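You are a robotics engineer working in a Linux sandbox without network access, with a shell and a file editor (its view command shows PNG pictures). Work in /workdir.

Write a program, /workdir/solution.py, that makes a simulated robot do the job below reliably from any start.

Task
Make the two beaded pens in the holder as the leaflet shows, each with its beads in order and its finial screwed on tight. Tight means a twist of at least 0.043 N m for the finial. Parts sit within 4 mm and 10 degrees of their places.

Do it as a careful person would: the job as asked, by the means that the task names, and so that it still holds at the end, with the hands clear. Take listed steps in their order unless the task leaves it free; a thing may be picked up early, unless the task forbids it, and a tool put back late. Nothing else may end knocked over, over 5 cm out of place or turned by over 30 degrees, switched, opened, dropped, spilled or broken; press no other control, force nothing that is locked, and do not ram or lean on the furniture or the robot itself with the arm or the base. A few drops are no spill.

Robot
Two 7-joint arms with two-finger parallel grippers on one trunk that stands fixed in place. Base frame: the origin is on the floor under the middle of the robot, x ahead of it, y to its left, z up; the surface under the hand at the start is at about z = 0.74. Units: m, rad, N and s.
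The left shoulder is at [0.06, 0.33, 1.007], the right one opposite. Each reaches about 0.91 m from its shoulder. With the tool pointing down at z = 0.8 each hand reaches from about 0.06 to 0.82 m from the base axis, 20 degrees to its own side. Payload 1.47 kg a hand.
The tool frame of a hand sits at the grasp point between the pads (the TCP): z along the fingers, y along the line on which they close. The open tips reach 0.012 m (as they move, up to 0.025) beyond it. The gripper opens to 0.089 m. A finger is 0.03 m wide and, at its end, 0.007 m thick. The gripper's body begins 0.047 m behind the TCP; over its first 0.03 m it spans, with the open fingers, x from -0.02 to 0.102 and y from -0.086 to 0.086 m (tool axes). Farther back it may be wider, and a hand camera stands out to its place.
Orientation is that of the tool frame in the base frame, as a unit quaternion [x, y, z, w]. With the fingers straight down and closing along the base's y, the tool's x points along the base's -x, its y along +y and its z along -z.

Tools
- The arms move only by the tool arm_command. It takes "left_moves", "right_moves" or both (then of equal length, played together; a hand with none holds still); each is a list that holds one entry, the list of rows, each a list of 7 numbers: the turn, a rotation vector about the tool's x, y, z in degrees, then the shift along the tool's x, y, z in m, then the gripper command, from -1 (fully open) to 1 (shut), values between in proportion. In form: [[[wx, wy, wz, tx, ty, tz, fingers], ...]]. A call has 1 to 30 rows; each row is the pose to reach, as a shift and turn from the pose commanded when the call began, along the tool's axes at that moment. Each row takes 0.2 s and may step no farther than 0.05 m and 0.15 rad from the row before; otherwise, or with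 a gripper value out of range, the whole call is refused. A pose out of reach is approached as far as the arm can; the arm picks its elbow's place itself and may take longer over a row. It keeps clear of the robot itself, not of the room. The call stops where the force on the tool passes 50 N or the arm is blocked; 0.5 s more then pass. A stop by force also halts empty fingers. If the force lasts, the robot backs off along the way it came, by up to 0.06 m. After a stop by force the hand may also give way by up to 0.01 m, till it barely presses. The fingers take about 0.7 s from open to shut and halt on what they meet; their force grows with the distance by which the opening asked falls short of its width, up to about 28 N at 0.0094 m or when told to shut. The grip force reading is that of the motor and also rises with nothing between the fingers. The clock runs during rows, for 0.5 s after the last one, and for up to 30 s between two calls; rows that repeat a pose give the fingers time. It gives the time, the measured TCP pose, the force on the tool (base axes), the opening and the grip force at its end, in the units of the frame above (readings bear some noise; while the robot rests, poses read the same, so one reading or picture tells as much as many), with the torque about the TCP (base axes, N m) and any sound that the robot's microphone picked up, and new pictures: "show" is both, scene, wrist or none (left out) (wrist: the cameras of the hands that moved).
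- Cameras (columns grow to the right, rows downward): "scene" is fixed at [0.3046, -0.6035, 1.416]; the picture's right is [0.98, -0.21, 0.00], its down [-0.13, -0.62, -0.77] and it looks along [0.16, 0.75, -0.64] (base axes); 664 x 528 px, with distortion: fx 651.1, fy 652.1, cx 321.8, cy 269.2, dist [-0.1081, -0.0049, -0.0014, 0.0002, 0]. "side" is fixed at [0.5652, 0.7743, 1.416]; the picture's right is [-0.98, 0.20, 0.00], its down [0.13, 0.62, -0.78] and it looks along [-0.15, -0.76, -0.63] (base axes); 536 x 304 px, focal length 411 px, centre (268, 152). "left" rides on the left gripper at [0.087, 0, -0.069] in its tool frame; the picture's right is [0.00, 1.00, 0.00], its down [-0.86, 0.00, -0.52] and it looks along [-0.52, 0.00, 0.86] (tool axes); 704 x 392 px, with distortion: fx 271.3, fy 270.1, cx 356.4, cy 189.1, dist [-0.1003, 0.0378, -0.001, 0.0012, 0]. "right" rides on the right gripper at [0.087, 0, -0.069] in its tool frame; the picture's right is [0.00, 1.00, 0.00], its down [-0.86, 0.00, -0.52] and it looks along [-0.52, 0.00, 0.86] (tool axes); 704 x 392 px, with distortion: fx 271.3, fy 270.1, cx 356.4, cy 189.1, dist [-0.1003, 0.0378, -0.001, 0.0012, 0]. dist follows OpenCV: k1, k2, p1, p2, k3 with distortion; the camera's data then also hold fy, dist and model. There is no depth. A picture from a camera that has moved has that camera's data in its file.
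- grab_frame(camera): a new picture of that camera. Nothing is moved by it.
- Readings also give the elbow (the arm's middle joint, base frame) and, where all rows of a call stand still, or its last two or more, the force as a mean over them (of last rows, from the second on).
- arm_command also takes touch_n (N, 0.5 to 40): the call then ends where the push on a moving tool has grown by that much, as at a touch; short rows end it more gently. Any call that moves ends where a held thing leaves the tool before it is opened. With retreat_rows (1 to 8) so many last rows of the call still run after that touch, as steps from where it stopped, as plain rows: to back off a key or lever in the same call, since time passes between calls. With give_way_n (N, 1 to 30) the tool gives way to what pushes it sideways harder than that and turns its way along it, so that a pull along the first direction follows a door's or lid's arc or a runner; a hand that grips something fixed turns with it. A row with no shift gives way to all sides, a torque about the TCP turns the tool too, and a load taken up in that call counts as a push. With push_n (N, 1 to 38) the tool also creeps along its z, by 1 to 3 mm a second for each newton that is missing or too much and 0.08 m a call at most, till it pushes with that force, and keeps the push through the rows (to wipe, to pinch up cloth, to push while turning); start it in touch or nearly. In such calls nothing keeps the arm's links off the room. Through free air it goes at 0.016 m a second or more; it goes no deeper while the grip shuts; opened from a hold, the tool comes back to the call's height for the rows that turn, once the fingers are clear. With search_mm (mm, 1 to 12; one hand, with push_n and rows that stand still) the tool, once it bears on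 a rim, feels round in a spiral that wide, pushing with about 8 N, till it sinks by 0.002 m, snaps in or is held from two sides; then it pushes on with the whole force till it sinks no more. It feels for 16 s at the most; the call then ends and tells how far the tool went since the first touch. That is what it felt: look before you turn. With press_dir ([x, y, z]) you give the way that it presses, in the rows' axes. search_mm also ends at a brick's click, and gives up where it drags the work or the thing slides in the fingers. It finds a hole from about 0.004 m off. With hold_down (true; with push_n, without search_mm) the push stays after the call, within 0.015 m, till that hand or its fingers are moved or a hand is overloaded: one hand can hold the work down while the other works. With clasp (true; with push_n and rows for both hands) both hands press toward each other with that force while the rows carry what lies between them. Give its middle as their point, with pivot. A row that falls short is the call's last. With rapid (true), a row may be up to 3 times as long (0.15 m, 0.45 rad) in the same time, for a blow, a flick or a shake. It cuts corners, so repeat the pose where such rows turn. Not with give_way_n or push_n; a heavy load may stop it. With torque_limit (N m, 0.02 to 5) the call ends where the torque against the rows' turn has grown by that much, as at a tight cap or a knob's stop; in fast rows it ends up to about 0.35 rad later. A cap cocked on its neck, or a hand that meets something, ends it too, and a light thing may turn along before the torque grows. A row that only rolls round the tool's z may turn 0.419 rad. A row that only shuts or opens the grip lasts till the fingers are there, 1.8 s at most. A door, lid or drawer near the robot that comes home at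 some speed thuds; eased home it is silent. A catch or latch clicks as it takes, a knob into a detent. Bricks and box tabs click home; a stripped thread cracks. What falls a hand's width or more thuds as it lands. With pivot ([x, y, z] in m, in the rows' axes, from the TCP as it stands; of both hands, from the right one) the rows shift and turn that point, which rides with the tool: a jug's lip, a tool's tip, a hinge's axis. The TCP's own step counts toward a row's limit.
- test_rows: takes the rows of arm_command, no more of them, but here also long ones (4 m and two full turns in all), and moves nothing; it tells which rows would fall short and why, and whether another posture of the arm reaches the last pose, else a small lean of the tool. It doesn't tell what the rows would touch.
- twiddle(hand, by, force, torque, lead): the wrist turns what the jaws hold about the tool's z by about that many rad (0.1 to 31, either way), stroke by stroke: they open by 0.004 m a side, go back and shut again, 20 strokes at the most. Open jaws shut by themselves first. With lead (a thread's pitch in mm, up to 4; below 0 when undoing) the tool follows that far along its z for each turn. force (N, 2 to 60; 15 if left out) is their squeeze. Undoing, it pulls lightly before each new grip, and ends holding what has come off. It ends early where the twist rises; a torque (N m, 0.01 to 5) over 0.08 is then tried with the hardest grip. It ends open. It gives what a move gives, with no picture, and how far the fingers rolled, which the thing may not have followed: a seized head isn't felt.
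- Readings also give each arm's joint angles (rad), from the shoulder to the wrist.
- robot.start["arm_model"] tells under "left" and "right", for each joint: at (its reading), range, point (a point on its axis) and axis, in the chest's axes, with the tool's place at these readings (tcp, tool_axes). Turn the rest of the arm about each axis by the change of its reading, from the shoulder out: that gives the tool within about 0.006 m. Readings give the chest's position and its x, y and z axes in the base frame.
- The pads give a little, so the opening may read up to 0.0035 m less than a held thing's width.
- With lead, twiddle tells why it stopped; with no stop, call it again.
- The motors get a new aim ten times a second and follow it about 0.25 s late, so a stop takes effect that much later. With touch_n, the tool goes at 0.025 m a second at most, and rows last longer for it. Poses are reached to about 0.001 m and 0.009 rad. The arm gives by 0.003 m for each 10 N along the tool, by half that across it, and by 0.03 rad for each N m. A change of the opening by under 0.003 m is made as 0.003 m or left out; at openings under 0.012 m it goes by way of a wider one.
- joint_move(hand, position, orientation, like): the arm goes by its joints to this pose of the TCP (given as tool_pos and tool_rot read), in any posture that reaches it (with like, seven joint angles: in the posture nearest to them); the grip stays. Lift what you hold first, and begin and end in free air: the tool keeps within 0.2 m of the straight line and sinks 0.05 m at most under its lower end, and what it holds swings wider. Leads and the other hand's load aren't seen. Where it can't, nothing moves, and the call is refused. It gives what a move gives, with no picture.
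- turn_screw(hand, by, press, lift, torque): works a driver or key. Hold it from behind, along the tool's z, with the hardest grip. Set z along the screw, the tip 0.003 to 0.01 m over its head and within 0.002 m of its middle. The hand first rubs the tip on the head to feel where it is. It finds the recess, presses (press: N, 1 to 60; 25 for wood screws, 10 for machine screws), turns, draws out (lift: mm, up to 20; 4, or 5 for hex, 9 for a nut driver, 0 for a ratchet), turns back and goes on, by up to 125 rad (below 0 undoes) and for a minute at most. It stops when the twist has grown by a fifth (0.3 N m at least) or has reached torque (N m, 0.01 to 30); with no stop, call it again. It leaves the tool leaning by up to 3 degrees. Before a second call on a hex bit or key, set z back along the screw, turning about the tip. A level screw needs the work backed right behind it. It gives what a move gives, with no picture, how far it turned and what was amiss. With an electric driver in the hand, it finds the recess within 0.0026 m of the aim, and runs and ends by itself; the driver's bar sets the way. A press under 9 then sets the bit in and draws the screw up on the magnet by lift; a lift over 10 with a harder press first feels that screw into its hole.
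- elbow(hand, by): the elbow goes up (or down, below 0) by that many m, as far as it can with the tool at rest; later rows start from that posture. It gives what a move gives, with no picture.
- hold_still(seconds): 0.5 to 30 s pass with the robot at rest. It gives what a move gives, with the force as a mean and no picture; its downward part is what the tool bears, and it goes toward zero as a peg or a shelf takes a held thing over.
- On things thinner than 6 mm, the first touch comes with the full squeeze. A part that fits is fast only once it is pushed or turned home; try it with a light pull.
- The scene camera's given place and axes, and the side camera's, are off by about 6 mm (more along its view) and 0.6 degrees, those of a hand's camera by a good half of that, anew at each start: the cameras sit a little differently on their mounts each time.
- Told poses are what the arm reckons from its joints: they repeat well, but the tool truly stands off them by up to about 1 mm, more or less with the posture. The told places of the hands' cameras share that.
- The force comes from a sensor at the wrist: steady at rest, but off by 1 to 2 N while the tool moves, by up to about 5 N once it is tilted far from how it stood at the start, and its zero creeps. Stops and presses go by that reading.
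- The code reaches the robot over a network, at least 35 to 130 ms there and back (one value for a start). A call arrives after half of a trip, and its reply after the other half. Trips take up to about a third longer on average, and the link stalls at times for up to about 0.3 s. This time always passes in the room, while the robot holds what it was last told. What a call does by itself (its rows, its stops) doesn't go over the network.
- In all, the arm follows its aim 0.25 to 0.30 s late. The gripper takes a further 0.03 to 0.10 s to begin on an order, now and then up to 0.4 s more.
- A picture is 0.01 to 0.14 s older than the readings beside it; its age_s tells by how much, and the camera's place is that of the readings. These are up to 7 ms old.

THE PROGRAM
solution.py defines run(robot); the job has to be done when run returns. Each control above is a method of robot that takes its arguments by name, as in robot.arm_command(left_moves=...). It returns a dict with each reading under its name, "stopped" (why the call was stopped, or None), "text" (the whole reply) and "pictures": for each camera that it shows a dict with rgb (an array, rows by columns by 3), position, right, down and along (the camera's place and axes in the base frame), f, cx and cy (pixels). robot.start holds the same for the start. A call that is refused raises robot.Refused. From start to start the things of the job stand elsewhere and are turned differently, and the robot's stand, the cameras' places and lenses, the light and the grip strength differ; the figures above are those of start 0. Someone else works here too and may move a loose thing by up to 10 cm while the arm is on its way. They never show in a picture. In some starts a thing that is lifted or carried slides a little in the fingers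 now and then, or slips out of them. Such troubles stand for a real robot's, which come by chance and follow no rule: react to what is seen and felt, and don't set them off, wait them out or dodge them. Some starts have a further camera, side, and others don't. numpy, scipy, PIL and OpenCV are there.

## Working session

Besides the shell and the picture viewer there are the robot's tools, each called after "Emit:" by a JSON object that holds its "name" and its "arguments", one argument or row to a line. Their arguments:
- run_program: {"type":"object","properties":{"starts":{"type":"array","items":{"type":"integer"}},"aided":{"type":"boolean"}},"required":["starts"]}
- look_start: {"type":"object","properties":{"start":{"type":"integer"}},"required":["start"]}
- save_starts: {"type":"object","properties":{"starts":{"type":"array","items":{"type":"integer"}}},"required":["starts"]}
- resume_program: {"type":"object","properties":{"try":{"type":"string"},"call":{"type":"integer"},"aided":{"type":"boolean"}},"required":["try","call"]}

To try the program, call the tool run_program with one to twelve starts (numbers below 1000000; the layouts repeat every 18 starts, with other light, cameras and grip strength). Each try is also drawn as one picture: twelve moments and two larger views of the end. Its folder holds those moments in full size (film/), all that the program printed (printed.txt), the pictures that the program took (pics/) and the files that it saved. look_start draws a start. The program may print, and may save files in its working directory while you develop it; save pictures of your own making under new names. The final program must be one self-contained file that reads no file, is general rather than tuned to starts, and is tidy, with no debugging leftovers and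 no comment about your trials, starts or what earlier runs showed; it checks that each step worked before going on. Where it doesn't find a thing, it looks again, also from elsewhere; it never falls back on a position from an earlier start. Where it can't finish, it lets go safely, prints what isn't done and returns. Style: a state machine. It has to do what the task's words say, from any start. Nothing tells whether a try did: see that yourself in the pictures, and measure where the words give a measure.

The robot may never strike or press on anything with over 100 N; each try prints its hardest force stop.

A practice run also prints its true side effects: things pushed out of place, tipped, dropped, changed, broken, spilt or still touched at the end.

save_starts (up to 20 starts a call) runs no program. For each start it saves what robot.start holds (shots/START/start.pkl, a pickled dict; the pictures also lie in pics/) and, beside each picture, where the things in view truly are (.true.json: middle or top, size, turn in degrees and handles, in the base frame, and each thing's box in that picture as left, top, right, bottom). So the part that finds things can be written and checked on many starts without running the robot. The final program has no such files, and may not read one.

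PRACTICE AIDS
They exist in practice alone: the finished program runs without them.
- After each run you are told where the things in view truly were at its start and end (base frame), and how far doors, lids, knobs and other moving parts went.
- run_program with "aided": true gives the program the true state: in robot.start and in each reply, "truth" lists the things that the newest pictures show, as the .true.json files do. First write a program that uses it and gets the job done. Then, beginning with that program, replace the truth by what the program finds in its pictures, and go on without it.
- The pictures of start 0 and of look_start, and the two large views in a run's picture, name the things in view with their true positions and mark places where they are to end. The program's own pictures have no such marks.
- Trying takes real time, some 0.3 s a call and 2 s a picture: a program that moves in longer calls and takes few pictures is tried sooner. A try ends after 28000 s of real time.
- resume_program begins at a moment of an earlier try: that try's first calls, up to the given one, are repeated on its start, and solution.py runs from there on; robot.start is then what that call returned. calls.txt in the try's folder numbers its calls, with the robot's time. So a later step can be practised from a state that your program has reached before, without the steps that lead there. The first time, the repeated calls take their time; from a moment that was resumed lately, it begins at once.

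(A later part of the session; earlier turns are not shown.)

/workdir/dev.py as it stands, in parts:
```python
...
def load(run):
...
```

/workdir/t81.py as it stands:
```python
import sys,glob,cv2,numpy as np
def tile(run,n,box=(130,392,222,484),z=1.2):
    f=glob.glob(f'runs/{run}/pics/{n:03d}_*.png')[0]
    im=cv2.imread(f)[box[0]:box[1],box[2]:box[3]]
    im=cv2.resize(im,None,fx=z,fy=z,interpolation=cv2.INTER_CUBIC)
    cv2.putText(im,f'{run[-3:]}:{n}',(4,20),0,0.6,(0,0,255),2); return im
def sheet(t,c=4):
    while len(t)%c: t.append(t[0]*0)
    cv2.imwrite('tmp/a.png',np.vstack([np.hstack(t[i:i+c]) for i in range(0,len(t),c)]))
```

Emit:
{"name": "run_program", "arguments": {
  "starts": [151,152,153,154,155,156,4021,58317,203456,477771,731902,999983]
}}

```text
start 151: the program ran to its end; ended at 918 s after 382 calls; force stops 0; side effects: none; picture: runs/046_start151/film.png
truly, at the start (base frame, m): pink pen barrel middle [0.543, 0.245, 0.745], turned -123.0 degrees; red round bead middle [0.628, 0.203, 0.747], turned -139.0 degrees; white disc bead middle [0.659, 0.051, 0.744], turned 22.0 degrees; orange hexagon bead middle [0.388, 0.038, 0.747], turned -76.0 degrees; pink disc bead middle [0.625, 0.005, 0.744], turned 38.0 degrees; yellow cube bead middle [0.482, -0.22, 0.747], turned -110.0 degrees; teal pen barrel middle [0.589, -0.08, 0.745], turned 88.0 degrees; green cube bead middle [0.513, 0.144, 0.747], turned -139.0 degrees; black disc bead middle [0.447, 0.158, 0.744], turned -9.0 degrees; blue round bead middle [0.595, 0.072, 0.747], turned -27.0 degrees; teal disc bead middle [0.427, -0.161, 0.744], turned 119.0 degrees; purple hexagon bead middle [0.697, 0.334, 0.747], turned 52.0 degrees; finial middle [0.466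, -0.017, 0.748], turned 175.0 degrees; finial middle [0.563, -0.303, 0.748], turned -151.0 degrees
truly, at the end (base frame, m): pink pen barrel middle [0.526, 0.04, 0.82], turned 0.0 degrees; white disc bead middle [0.527, 0.039, 0.846], turned 64.0 degrees; orange hexagon bead middle [0.526, 0.039, 0.857], turned -31.0 degrees; pink disc bead middle [0.527, 0.039, 0.869], turned 68.0 degrees; yellow cube bead middle [0.526, 0.04, 0.88], turned -89.0 degrees; teal pen barrel middle [0.525, -0.039, 0.82], turned 0.0 degrees; green cube bead middle [0.525, -0.039, 0.835], turned 178.0 degrees; teal disc bead middle [0.525, -0.038, 0.868], turned 174.0 degrees; purple hexagon bead middle [0.525, -0.038, 0.879], turned 30.0 degrees; finial middle [0.527, 0.039, 0.895], turned -152.0 degrees
Both pens are made.

start 152: the program ran to its end; ended at 985 s after 414 calls; force stops 0; side effects: none; picture: runs/046_start152/film.png
truly, at the start (base frame, m): pink pen barrel middle [0.44, 0.202, 0.745], turned -84.0 degrees; red round bead middle [0.643, 0.212, 0.747], turned -40.0 degrees; white disc bead middle [0.725, 0.006, 0.744], turned 36.0 degrees; orange hexagon bead middle [0.523, 0.088, 0.747], turned -44.0 degrees; pink disc bead middle [0.639, 0.164, 0.744], turned 142.0 degrees; yellow cube bead middle [0.403, 0.015, 0.747], turned -26.0 degrees; teal pen barrel middle [0.569, -0.222, 0.745], turned 109.0 degrees; green cube bead middle [0.593, 0.134, 0.747], turned -110.0 degrees; black disc bead middle [0.608, -0.03, 0.744], turned 41.0 degrees; blue round bead middle [0.646, -0.102, 0.747], turned 167.0 degrees; teal disc bead middle [0.486, -0.089, 0.744], turned 66.0 degrees; purple hexagon bead middle [0.685, 0.225, 0.747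], turned -13.0 degrees; finial middle [0.723, 0.148, 0.748], turned 27.0 degrees; finial middle [0.462, -0.187, 0.748], turned 20.0 degrees
truly, at the end (base frame, m): pink pen barrel middle [0.575, 0.041, 0.82], turned 0.0 degrees; red round bead middle [0.575, 0.041, 0.835], turned -51.0 degrees; white disc bead middle [0.575, 0.042, 0.846], turned 10.0 degrees; orange hexagon bead middle [0.576, 0.042, 0.857], turned -30.0 degrees; pink disc bead middle [0.576, 0.042, 0.869], turned 151.0 degrees; yellow cube bead middle [0.575, 0.043, 0.88], turned 90.0 degrees; teal pen barrel middle [0.575, -0.039, 0.82], turned -1.0 degrees; green cube bead middle [0.575, -0.04, 0.835], turned -91.0 degrees; black disc bead middle [0.574, -0.039, 0.846], turned 24.0 degrees; blue round bead middle [0.575, -0.039, 0.857], turned 151.0 degrees; teal disc bead middle [0.575, -0.039, 0.868], turned 91.0 degrees; purple hexagon bead middle [0.574, -0.038, 0.879], turned -30.0 degrees; finial middle [0.574, -0.039, 0.895], turned 70.0 degrees; finial middle [0.575, 0.042, 0.895], turned 5.0 degrees
Both pens are made.

start 153: the program ran to its end; ended at 996 s after 398 calls; force stops 0; side effects: none; picture: runs/046_start153/film.png
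truly, at the start (base frame, m): pink pen barrel middle [0.562, 0.207, 0.745], turned -57.0 degrees; red round bead middle [0.682, 0.043, 0.747], turned -139.0 degrees; white disc bead middle [0.618, 0.092, 0.744], turned 69.0 degrees; orange hexagon bead middle [0.639, 0.293, 0.747], turned -90.0 degrees; pink disc bead middle [0.384, -0.091, 0.744], turned -34.0 degrees; yellow cube bead middle [0.726, -0.071, 0.747], turned 167.0 degrees; teal pen barrel middle [0.567, -0.202, 0.745], turned 85.0 degrees; green cube bead middle [0.479, 0.1, 0.747], turned 2.0 degrees; black disc bead middle [0.495, -0.161, 0.744], turned -165.0 degrees; blue round bead middle [0.724, -0.153, 0.747], turned 41.0 degrees; teal disc bead middle [0.458, -0.228, 0.744], turned 78.0 degrees; purple hexagon bead middle [0.457, 0.059, 0.747], turned -155.0 degrees; finial middle [0.737, -0.026, 0.748], turned -140.0 degrees; finial middle [0.38, -0.001, 0.748], turned 52.0 degrees
truly, at the end (base frame, m): pink pen barrel middle [0.575, 0.04, 0.82], turned 88.0 degrees; red round bead middle [0.575, 0.041, 0.835], turned -114.0 degrees; white disc bead middle [0.575, 0.041, 0.846], turned 66.0 degrees; orange hexagon bead middle [0.575, 0.041, 0.857], turned -92.0 degrees; pink disc bead middle [0.575, 0.041, 0.869], turned -64.0 degrees; yellow cube bead middle [0.575, 0.041, 0.88], turned -90.0 degrees; teal pen barrel middle [0.574, -0.039, 0.82], turned 0.0 degrees; green cube bead middle [0.575, -0.039, 0.835], turned 0.0 degrees; black disc bead middle [0.574, -0.038, 0.846], turned -171.0 degrees; blue round bead middle [0.573, -0.039, 0.857], turned 20.0 degrees; teal disc bead middle [0.573, -0.039, 0.868], turned 92.0 degrees; purple hexagon bead middle [0.573, -0.038,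 0.879], turned -151.0 degrees; finial middle [0.575, 0.041, 0.895], turned -110.0 degrees; finial middle [0.573, -0.038, 0.895], turned -37.0 degrees
Both pens are made.

start 154: the program ran to its end; ended at 892 s after 342 calls; force stops 0; side effects: none; picture: runs/046_start154/film.png
truly, at the start (base frame, m): pink pen barrel middle [0.619, 0.124, 0.745], turned -61.0 degrees; red round bead middle [0.707, -0.181, 0.747], turned -80.0 degrees; white disc bead middle [0.637, -0.35, 0.744], turned 81.0 degrees; orange hexagon bead middle [0.419, 0.064, 0.747], turned -18.0 degrees; pink disc bead middle [0.659, -0.223, 0.744], turned 180.0 degrees; yellow cube bead middle [0.547, -0.183, 0.747], turned -71.0 degrees; teal pen barrel middle [0.445, -0.249, 0.745], turned 118.0 degrees; green cube bead middle [0.726, -0.082, 0.747], turned 113.0 degrees; black disc bead middle [0.507, 0.017, 0.744], turned -78.0 degrees; blue round bead middle [0.776, -0.269, 0.747], turned -102.0 degrees; teal disc bead middle [0.603, -0.18, 0.744], turned 108.0 degrees; purple hexagon bead middle [0.584, 0.004, 0.747], turned -148.0 degrees; finial middle [0.535, -0.08, 0.748], turned 8.0 degrees; finial middle [0.709, -0.144, 0.748], turned -137.0 degrees
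truly, at the end (base frame, m): pink pen barrel middle [0.625, -0.06, 0.82], turned -93.0 degrees; red round bead middle [0.624, -0.06, 0.835], turned -12.0 degrees; white disc bead middle [0.624, -0.06, 0.846], turned 79.0 degrees; orange hexagon bead middle [0.624, -0.06, 0.857], turned -95.0 degrees; pink disc bead middle [0.624, -0.06, 0.869], turned -159.0 degrees; yellow cube bead middle [0.625, -0.061, 0.88], turned -94.0 degrees; teal pen barrel middle [0.625, -0.14, 0.82], turned 86.0 degrees; green cube bead middle [0.624, -0.14, 0.835], turned 176.0 degrees; black disc bead middle [0.624, -0.14, 0.846], turned -130.0 degrees; blue round bead middle [0.625, -0.14, 0.857], turned -103.0 degrees; teal disc bead middle [0.624, -0.14, 0.868], turned 87.0 degrees; purple hexagon bead middle [0.624, -0.14, 0.879], turned 147.0 degrees; finial middle [0.625, -0.14, 0.895], turned -40.0 degrees; finial middle [0.625, -0.06, 0.895], turned -96.0 degrees
Both pens are made.

start 155: the program ran to its end; ended at 942 s after 374 calls; force stops 0; side effects: none; picture: runs/046_start155/film.png
truly, at the start (base frame, m): pink pen barrel middle [0.578, 0.047, 0.745], turned -58.0 degrees; red round bead middle [0.444, 0.086, 0.747], turned -144.0 degrees; white disc bead middle [0.709, -0.405, 0.744], turned 176.0 degrees; orange hexagon bead middle [0.604, 0.207, 0.747], turned 158.0 degrees; pink disc bead middle [0.549, -0.058, 0.744], turned 138.0 degrees; yellow cube bead middle [0.749, -0.204, 0.747], turned -14.0 degrees; teal pen barrel middle [0.638, -0.314, 0.745], turned 121.0 degrees; green cube bead middle [0.715, 0.048, 0.747], turned 76.0 degrees; black disc bead middle [0.56, -0.166, 0.744], turned 68.0 degrees; blue round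 bead middle [0.658, 0.017, 0.747], turned -35.0 degrees; teal disc bead middle [0.782, -0.342, 0.744], turned -113.0 degrees; purple hexagon bead middle [0.495, -0.145, 0.747], turned 80.0 degrees; finial middle [0.571, -0.112, 0.748], turned 90.0 degrees; finial middle [0.539, -0.212, 0.748], turned 158.0 degrees
truly, at the end (base frame, m): pink pen barrel middle [0.625, -0.11, 0.82], turned 87.0 degrees; red round bead middle [0.625, -0.11, 0.835], turned 164.0 degrees; white disc bead middle [0.624, -0.11, 0.846], turned 171.0 degrees; orange hexagon bead middle [0.624, -0.11, 0.857], turned 87.0 degrees; pink disc bead middle [0.624, -0.11, 0.869], turned 123.0 degrees; yellow cube bead middle [0.624, -0.11, 0.88], turned -3.0 degrees; teal pen barrel middle [0.625, -0.19, 0.82], turned 87.0 degrees; green cube bead middle [0.625, -0.189, 0.835], turned 87.0 degrees; black disc bead middle [0.625, -0.189, 0.846], turned 51.0 degrees; blue round bead middle [0.625, -0.189, 0.857], turned -65.0 degrees; teal disc bead middle [0.625, -0.189, 0.868], turned -118.0 degrees; purple hexagon bead middle [0.625, -0.189, 0.879], turned 28.0 degrees; finial middle [0.625, -0.189, 0.895], turned 58.0 degrees; finial middle [0.625, -0.11, 0.895], turned -175.0 degrees
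Both pens are made.

start 156: the program ran to its end; ended at 974 s after 370 calls; force stops 0; side effects: none; picture: runs/046_start156/film.png
truly, at the start (base frame, m): pink pen barrel middle [0.376, 0.144, 0.745], turned -76.0 degrees; red round bead middle [0.644, 0.058, 0.747], turned -105.0 degrees; white disc bead middle [0.65, -0.069, 0.744], turned 31.0 degrees; orange hexagon bead middle [0.487, 0.259, 0.747], turned 143.0 degrees; pink disc bead middle [0.586, -0.053, 0.744], turned 18.0 degrees; yellow cube bead middle [0.643, -0.226, 0.747], turned -134.0 degrees; teal pen barrel middle [0.468, -0.189, 0.745], turned 93.0 degrees; green cube bead middle [0.589, -0.014, 0.747], turned 88.0 degrees; black disc bead middle [0.36, -0.198, 0.744], turned 49.0 degrees; blue round bead middle [0.594, -0.104, 0.747], turned -85.0 degrees; teal disc bead middle [0.659, 0.012, 0.744], turned -79.0 degrees; purple hexagon bead middle [0.602, 0.237, 0.747], turned -110.0 degrees; finial middle [0.373, 0.32, 0.748], turned -126.0 degrees; finial middle [0.35, -0.081, 0.748], turned 110.0 degrees
truly, at the end (base frame, m): pink pen barrel middle [0.525, 0.04, 0.82], turned -2.0 degrees; red round bead middle [0.525, 0.041, 0.835], turned -76.0 degrees; white disc bead middle [0.526, 0.041, 0.846], turned -5.0 degrees; orange hexagon bead middle [0.525, 0.041, 0.857], turned 150.0 degrees; pink disc bead middle [0.525, 0.041, 0.869], turned 4.0 degrees; yellow cube bead middle [0.525, 0.041, 0.88], turned -88.0 degrees; teal pen barrel middle [0.525, -0.04, 0.82], turned -2.0 degrees; green cube bead middle [0.525, -0.038, 0.835], turned -93.0 degrees; teal disc bead middle [0.525, -0.039, 0.868], turned -53.0 degrees; purple hexagon bead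 middle [0.525, -0.039, 0.879], turned -93.0 degrees; finial middle [0.525, -0.039, 0.895], turned 154.0 degrees
Both pens are made.

start 4021: the program ran to its end; ended at 859 s after 334 calls; force stops 0; side effects: none; picture: runs/046_start4021/film.png
truly, at the start (base frame, m): pink pen barrel middle [0.543, 0.244, 0.745], turned -123.0 degrees; red round bead middle [0.628, 0.203, 0.747], turned -139.0 degrees; white disc bead middle [0.659, 0.051, 0.744], turned 22.0 degrees; orange hexagon bead middle [0.388, 0.038, 0.747], turned -76.0 degrees; pink disc bead middle [0.625, 0.005, 0.744], turned 38.0 degrees; yellow cube bead middle [0.482, -0.22, 0.747], turned -110.0 degrees; teal pen barrel middle [0.589, -0.08, 0.745], turned 88.0 degrees; green cube bead middle [0.514, 0.143, 0.747], turned -139.0 degrees; black disc bead middle [0.447, 0.158, 0.744], turned -9.0 degrees; blue round bead middle [0.595, 0.072, 0.747], turned -27.0 degrees; teal disc bead middle [0.427, -0.161, 0.744], turned 119.0 degrees; purple hexagon bead middle [0.697, 0.334, 0.747], turned 52.0 degrees; finial middle [0.466, -0.017, 0.748], turned 175.0 degrees; finial middle [0.563, -0.303, 0.748], turned -151.0 degrees; leaflet middle [0.835, 0.028, 0.873], turned -92.0 degrees
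truly, at the end (base frame, m): pink pen barrel middle [0.525, 0.04, 0.82], turned -4.0 degrees; red round bead middle [0.525, 0.04, 0.835], turned -130.0 degrees; white disc bead middle [0.524, 0.04, 0.846], turned 61.0 degrees; orange hexagon bead middle [0.524, 0.04, 0.857], turned -35.0 degrees; pink disc bead middle [0.524, 0.04, 0.869], turned 62.0 degrees; yellow cube bead middle [0.524, 0.04, 0.88], turned -95.0 degrees; teal pen barrel middle [0.525, -0.04, 0.82], turned -4.0 degrees; green cube bead middle [0.524, -0.04, 0.835], turned 178.0 degrees; black disc bead middle [0.525, -0.041, 0.846], turned 17.0 degrees; blue round bead middle [0.525, -0.04, 0.857], turned -16.0 degrees; teal disc bead middle [0.525, -0.041, 0.868], turned 180.0 degrees; purple hexagon bead middle [0.525, -0.041, 0.879], turned 32.0 degrees; finial middle [0.525, -0.04, 0.895], turned 124.0 degrees; finial middle [0.525, 0.04, 0.895], turned -156.0 degrees
Both pens are made.

start 58317: the program ran to its end; ended at 882 s after 369 calls; force stops 0; side effects: none; picture: runs/046_start58317/film.png
truly, at the start (base frame, m): pink pen barrel middle [0.571, 0.22, 0.745], turned -65.0 degrees; red round bead middle [0.317, 0.1, 0.747], turned -179.0 degrees; white disc bead middle [0.432, 0.046, 0.744], turned -93.0 degrees; orange hexagon bead middle [0.672, 0.055, 0.747], turned 177.0 degrees; pink disc bead middle [0.674, -0.204, 0.744], turned -92.0 degrees; yellow cube bead middle [0.337, -0.267, 0.747], turned -108.0 degrees; teal pen barrel middle [0.355, -0.133, 0.745], turned 102.0 degrees; green cube bead middle [0.691, 0.198, 0.747], turned -146.0 degrees; black disc bead middle [0.619, -0.247, 0.744], turned 153.0 degrees; blue round bead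 middle [0.651, 0.257, 0.747], turned 82.0 degrees; teal disc bead middle [0.591, -0.02, 0.744], turned 129.0 degrees; purple hexagon bead middle [0.31, 0.136, 0.747], turned 25.0 degrees; finial middle [0.569, 0.104, 0.748], turned -64.0 degrees; finial middle [0.438, -0.081, 0.748], turned 119.0 degrees; leaflet middle [0.849, 0.022, 0.873], turned -84.0 degrees
truly, at the end (base frame, m): pink pen barrel middle [0.525, 0.04, 0.82], turned -2.0 degrees; red round bead middle [0.525, 0.04, 0.835], turned -97.0 degrees; white disc bead middle [0.525, 0.04, 0.846], turned -146.0 degrees; orange hexagon bead middle [0.525, 0.039, 0.857], turned -91.0 degrees; pink disc bead middle [0.525, 0.039, 0.869], turned -107.0 degrees; yellow cube bead middle [0.524, 0.039, 0.88], turned -86.0 degrees; teal pen barrel middle [0.525, -0.04, 0.82], turned -3.0 degrees; green cube bead middle [0.526, -0.039, 0.835], turned -95.0 degrees; black disc bead middle [0.525, -0.039, 0.846], turned 133.0 degrees; blue round bead middle [0.525, -0.039, 0.857], turned 61.0 degrees; teal disc bead middle [0.525, -0.039, 0.868], turned 157.0 degrees; purple hexagon bead middle [0.524, -0.039, 0.879], turned -35.0 degrees; finial middle [0.525, -0.04, 0.895], turned -39.0 degrees; finial middle [0.524, 0.04, 0.895], turned 145.0 degrees
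Both pens are made.

start 203456: the program ran to its end; ended at 849 s after 320 calls; force stops 0; side effects: none; picture: runs/046_start203456/film.png
truly, at the start (base frame, m): pink pen barrel middle [0.47, 0.107, 0.745], turned -93.0 degrees; red round bead middle [0.613, -0.146, 0.747], turned 24.0 degrees; white disc bead middle [0.525, 0.023, 0.744], turned -54.0 degrees; orange hexagon bead middle [0.529, 0.116, 0.747], turned -71.0 degrees; pink disc bead middle [0.462, -0.348, 0.744], turned 7.0 degrees; yellow cube bead middle [0.343, -0.048, 0.747], turned -28.0 degrees; teal pen barrel middle [0.598, -0.309, 0.745], turned 52.0 degrees; green cube bead middle [0.549, 0.163, 0.747], turned -121.0 degrees; black disc bead middle [0.652, -0.022, 0.744], turned 44.0 degrees; blue round bead middle [0.372, -0.194, 0.747], turned 32.0 degrees; teal disc bead middle [0.432, -0.145, 0.744], turned 119.0 degrees; purple hexagon bead middle [0.415, 0.013, 0.747], turned -104.0 degrees; finial middle [0.61, -0.216, 0.748], turned 126.0 degrees; finial middle [0.468, -0.021, 0.748], turned -140.0 degrees; leaflet middle [0.823, -0.109, 0.873], turned -84.0 degrees
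truly, at the end (base frame, m): pink pen barrel middle [0.525, -0.06, 0.82], turned -4.0 degrees; red round bead middle [0.525, -0.06, 0.835], turned -11.0 degrees; white disc bead middle [0.525, -0.059, 0.846], turned -149.0 degrees; orange hexagon bead middle [0.525, -0.059, 0.857], turned -94.0 degrees; pink disc bead middle [0.525, -0.059, 0.869], turned 4.0 degrees; yellow cube bead middle [0.525, -0.059, 0.88], turned -5.0 degrees; teal pen barrel middle [0.525, -0.14, 0.82], turned -2.0 degrees; green cube bead middle [0.525, -0.139, 0.835], turned 178.0 degrees; black disc bead middle [0.525, -0.139, 0.846], turned -31.0 degrees; blue round bead middle [0.525, -0.14, 0.857], turned 1.0 degrees; teal disc bead middle [0.525, -0.14, 0.868], turned 148.0 degrees; purple hexagon bead middle [0.525, -0.14, 0.879], turned -152.0 degrees; finial middle [0.525, -0.06, 0.895], turned 107.0 degrees; finial middle [0.525, -0.139, 0.895], turned -142.0 degrees
Both pens are made.

start 477771: the program ran to its end; ended at 876 s after 346 calls; force stops 0; side effects: none; picture: runs/046_start477771/film.png
truly, at the start (base frame, m): pink pen barrel middle [0.571, 0.22, 0.745], turned -65.0 degrees; red round bead middle [0.317, 0.1, 0.747], turned -179.0 degrees; white disc bead middle [0.432, 0.046, 0.744], turned -93.0 degrees; orange hexagon bead middle [0.672, 0.054, 0.747], turned 177.0 degrees; pink disc bead middle [0.674, -0.204, 0.744], turned -92.0 degrees; yellow cube bead middle [0.336, -0.267, 0.747], turned -108.0 degrees; teal pen barrel middle [0.355, -0.133, 0.745], turned 102.0 degrees; green cube bead middle [0.691, 0.198, 0.747], turned -146.0 degrees; black disc bead middle [0.619, -0.247, 0.744], turned 153.0 degrees; blue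 round bead middle [0.651, 0.257, 0.747], turned 82.0 degrees; teal disc bead middle [0.591, -0.021, 0.744], turned 129.0 degrees; purple hexagon bead middle [0.31, 0.136, 0.747], turned 25.0 degrees; finial middle [0.569, 0.104, 0.748], turned -64.0 degrees; finial middle [0.438, -0.081, 0.748], turned 119.0 degrees
truly, at the end (base frame, m): pink pen barrel middle [0.525, 0.04, 0.82], turned -3.0 degrees; red round bead middle [0.525, 0.04, 0.835], turned -105.0 degrees; white disc bead middle [0.525, 0.041, 0.846], turned -139.0 degrees; orange hexagon bead middle [0.525, 0.041, 0.857], turned -93.0 degrees; pink disc bead middle [0.525, 0.041, 0.869], turned -110.0 degrees; yellow cube bead middle [0.525, 0.04, 0.88], turned -92.0 degrees; teal pen barrel middle [0.525, -0.04, 0.82], turned -4.0 degrees; green cube bead middle [0.525, -0.04, 0.835], turned 176.0 degrees; black disc bead middle [0.525, -0.039, 0.846], turned 133.0 degrees; blue round bead middle [0.525, -0.039, 0.857], turned 61.0 degrees; teal disc bead middle [0.525, -0.039, 0.868], turned 158.0 degrees; purple hexagon bead middle [0.525, -0.04, 0.879], turned -34.0 degrees; finial middle [0.525, -0.04, 0.895], turned 21.0 degrees; finial middle [0.525, 0.04, 0.895], turned 146.0 degrees
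Both pens are made.

start 731902: the program ran to its end; ended at 956 s after 385 calls; force stops 0; side effects: none; picture: runs/046_start731902/film.png
truly, at the start (base frame, m): pink pen barrel middle [0.438, 0.105, 0.745], turned -104.0 degrees; red round bead middle [0.48, 0.215, 0.747], turned -177.0 degrees; white disc bead middle [0.532, -0.316, 0.744], turned -17.0 degrees; orange hexagon bead middle [0.595, 0.13, 0.747], turned 174.0 degrees; pink disc bead middle [0.784, -0.321, 0.744], turned -4.0 degrees; yellow cube bead middle [0.423, -0.167, 0.747], turned -120.0 degrees; teal pen barrel middle [0.6, -0.248, 0.745], turned 94.0 degrees; green cube bead middle [0.474, 0.001, 0.747], turned -125.0 degrees; black disc bead middle [0.533, -0.37, 0.744], turned 105.0 degrees; blue round bead middle [0.662, -0.203, 0.747], turned -137.0 degrees; teal disc bead middle [0.684, -0.123, 0.744], turned 81.0 degrees; purple hexagon bead middle [0.618, 0.2, 0.747], turned 128.0 degrees; finial middle [0.648, -0.096, 0.748], turned -5.0 degrees; finial middle [0.72, -0.053, 0.748], turned -144.0 degrees
truly, at the end (base frame, m): pink pen barrel middle [0.575, -0.01, 0.82], turned 87.0 degrees; red round bead middle [0.576, -0.01, 0.835], turned -165.0 degrees; white disc bead middle [0.575, -0.01, 0.846], turned -20.0 degrees; orange hexagon bead middle [0.575, -0.01, 0.857], turned -153.0 degrees; pink disc bead middle [0.575, -0.01, 0.869], turned -8.0 degrees; yellow cube bead middle [0.576, -0.01, 0.88], turned -93.0 degrees; teal pen barrel middle [0.575, -0.09, 0.82], turned -2.0 degrees; green cube bead middle [0.576, -0.09, 0.835], turned 178.0 degrees; black disc bead middle [0.576, -0.09, 0.846], turned 101.0 degrees; blue round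 bead middle [0.576, -0.09, 0.857], turned -158.0 degrees; teal disc bead middle [0.576, -0.09, 0.868], turned 80.0 degrees; purple hexagon bead middle [0.576, -0.09, 0.879], turned 145.0 degrees; finial middle [0.576, -0.09, 0.895], turned -7.0 degrees; finial middle [0.575, -0.01, 0.895], turned -176.0 degrees
Both pens are made.

start 999983: the program ran to its end; ended at 952 s after 393 calls; force stops 0; side effects: none; picture: runs/046_start999983/film.png
truly, at the start (base frame, m): pink pen barrel middle [0.578, 0.047, 0.745], turned -58.0 degrees; red round bead middle [0.444, 0.086, 0.747], turned -144.0 degrees; white disc bead middle [0.709, -0.405, 0.744], turned 176.0 degrees; orange hexagon bead middle [0.604, 0.207, 0.747], turned 158.0 degrees; pink disc bead middle [0.549, -0.058, 0.744], turned 138.0 degrees; yellow cube bead middle [0.749, -0.204, 0.747], turned -14.0 degrees; teal pen barrel middle [0.638, -0.314, 0.745], turned 121.0 degrees; green cube bead middle [0.715, 0.048, 0.747], turned 76.0 degrees; black disc bead middle [0.56, -0.166, 0.744], turned 68.0 degrees; blue round bead middle [0.658, 0.017, 0.747], turned -35.0 degrees; teal disc bead middle [0.782, -0.342, 0.744], turned -113.0 degrees; purple hexagon bead middle [0.495, -0.145, 0.747], turned 80.0 degrees; finial middle [0.571, -0.112, 0.748], turned 90.0 degrees; finial middle [0.539, -0.212, 0.748], turned 158.0 degrees
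truly, at the end (base frame, m): pink pen barrel middle [0.625, -0.11, 0.82], turned 87.0 degrees; red round bead middle [0.625, -0.11, 0.835], turned 165.0 degrees; white disc bead middle [0.625, -0.109, 0.846], turned 173.0 degrees; orange hexagon bead middle [0.625, -0.109, 0.857], turned 88.0 degrees; pink disc bead middle [0.625, -0.109, 0.869], turned 125.0 degrees; yellow cube bead middle [0.625, -0.109, 0.88], turned -1.0 degrees; teal pen barrel middle [0.625, -0.189, 0.82], turned 90.0 degrees; green cube bead middle [0.624, -0.188, 0.835], turned 90.0 degrees; black disc bead middle [0.624, -0.188, 0.846], turned 51.0 degrees; blue round bead middle [0.623, -0.189, 0.857], turned -65.0 degrees; teal disc bead middle [0.623, -0.188, 0.868], turned -116.0 degrees; purple hexagon bead middle [0.623, -0.188, 0.879], turned 28.0 degrees; finial middle [0.625, -0.11, 0.895], turned 59.0 degrees; finial middle [0.624, -0.188, 0.895], turned -172.0 degrees
Both pens are made.
```

```bash
cd /workdir && python - <<'E'
from t81 import *
import glob,json
t=[]
for run,hy in (('046_start151',0),('046_start156',0),('045_start150',-0.15)):
    for dy in (0.04,-0.04):
        for f in sorted(glob.glob(f'runs/{run}/pics/*.json'),reverse=True):
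            j=json.load(open(f)); v=np.array([0.525,hy+dy,0.857])-j['position']
            if abs(v@j['right'])<0.006 and abs(np.linalg.norm(v)-0.17)<0.008 and v@j['down']>0.03:
                t.append(tile(run,int(f.split('/')[-1][:3]),(130,392,256,456),1.0)); break
t=[cv2.resize(x,None,fx=1.05,fy=1.05) for x in t]
sheet(t,6)
E
cmp solution.py runs/046_start151/solution.py && cmp solution.py runs/045_start139/solution.py && echo same; grep -nE "open\(|pickle|truth|imwrite|print\(" solution.py | cut -c1-150; cat runs/04[56]_start*/printed.txt | sort | uniq -c
```

```text
same
1779:                print(f"{self.part or 'survey'}, {state.name.lower().replace('_', ' ')}: {trouble}")
1786:        print("Not done: " + ", ".join(undone) if undone else "Both pens are made.")
     24 Both pens are made.
      1 chrome finial (left pen), pick: the fingers stand at 0.0 mm
      1 red round (left pen), thread: it does not go onto the rod
```

View /workdir/tmp/a.png

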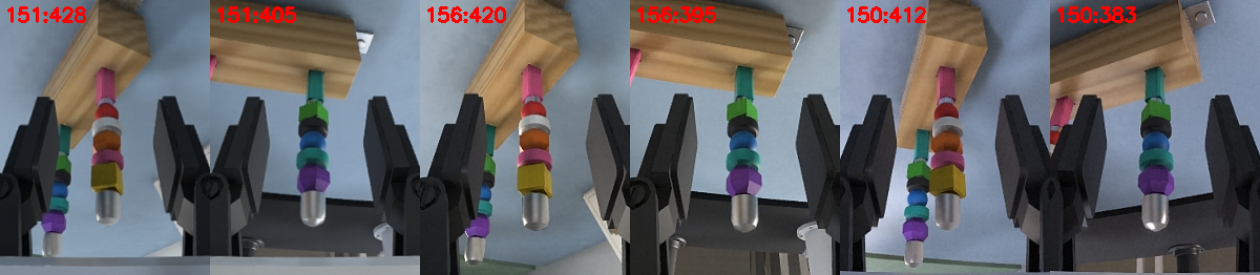

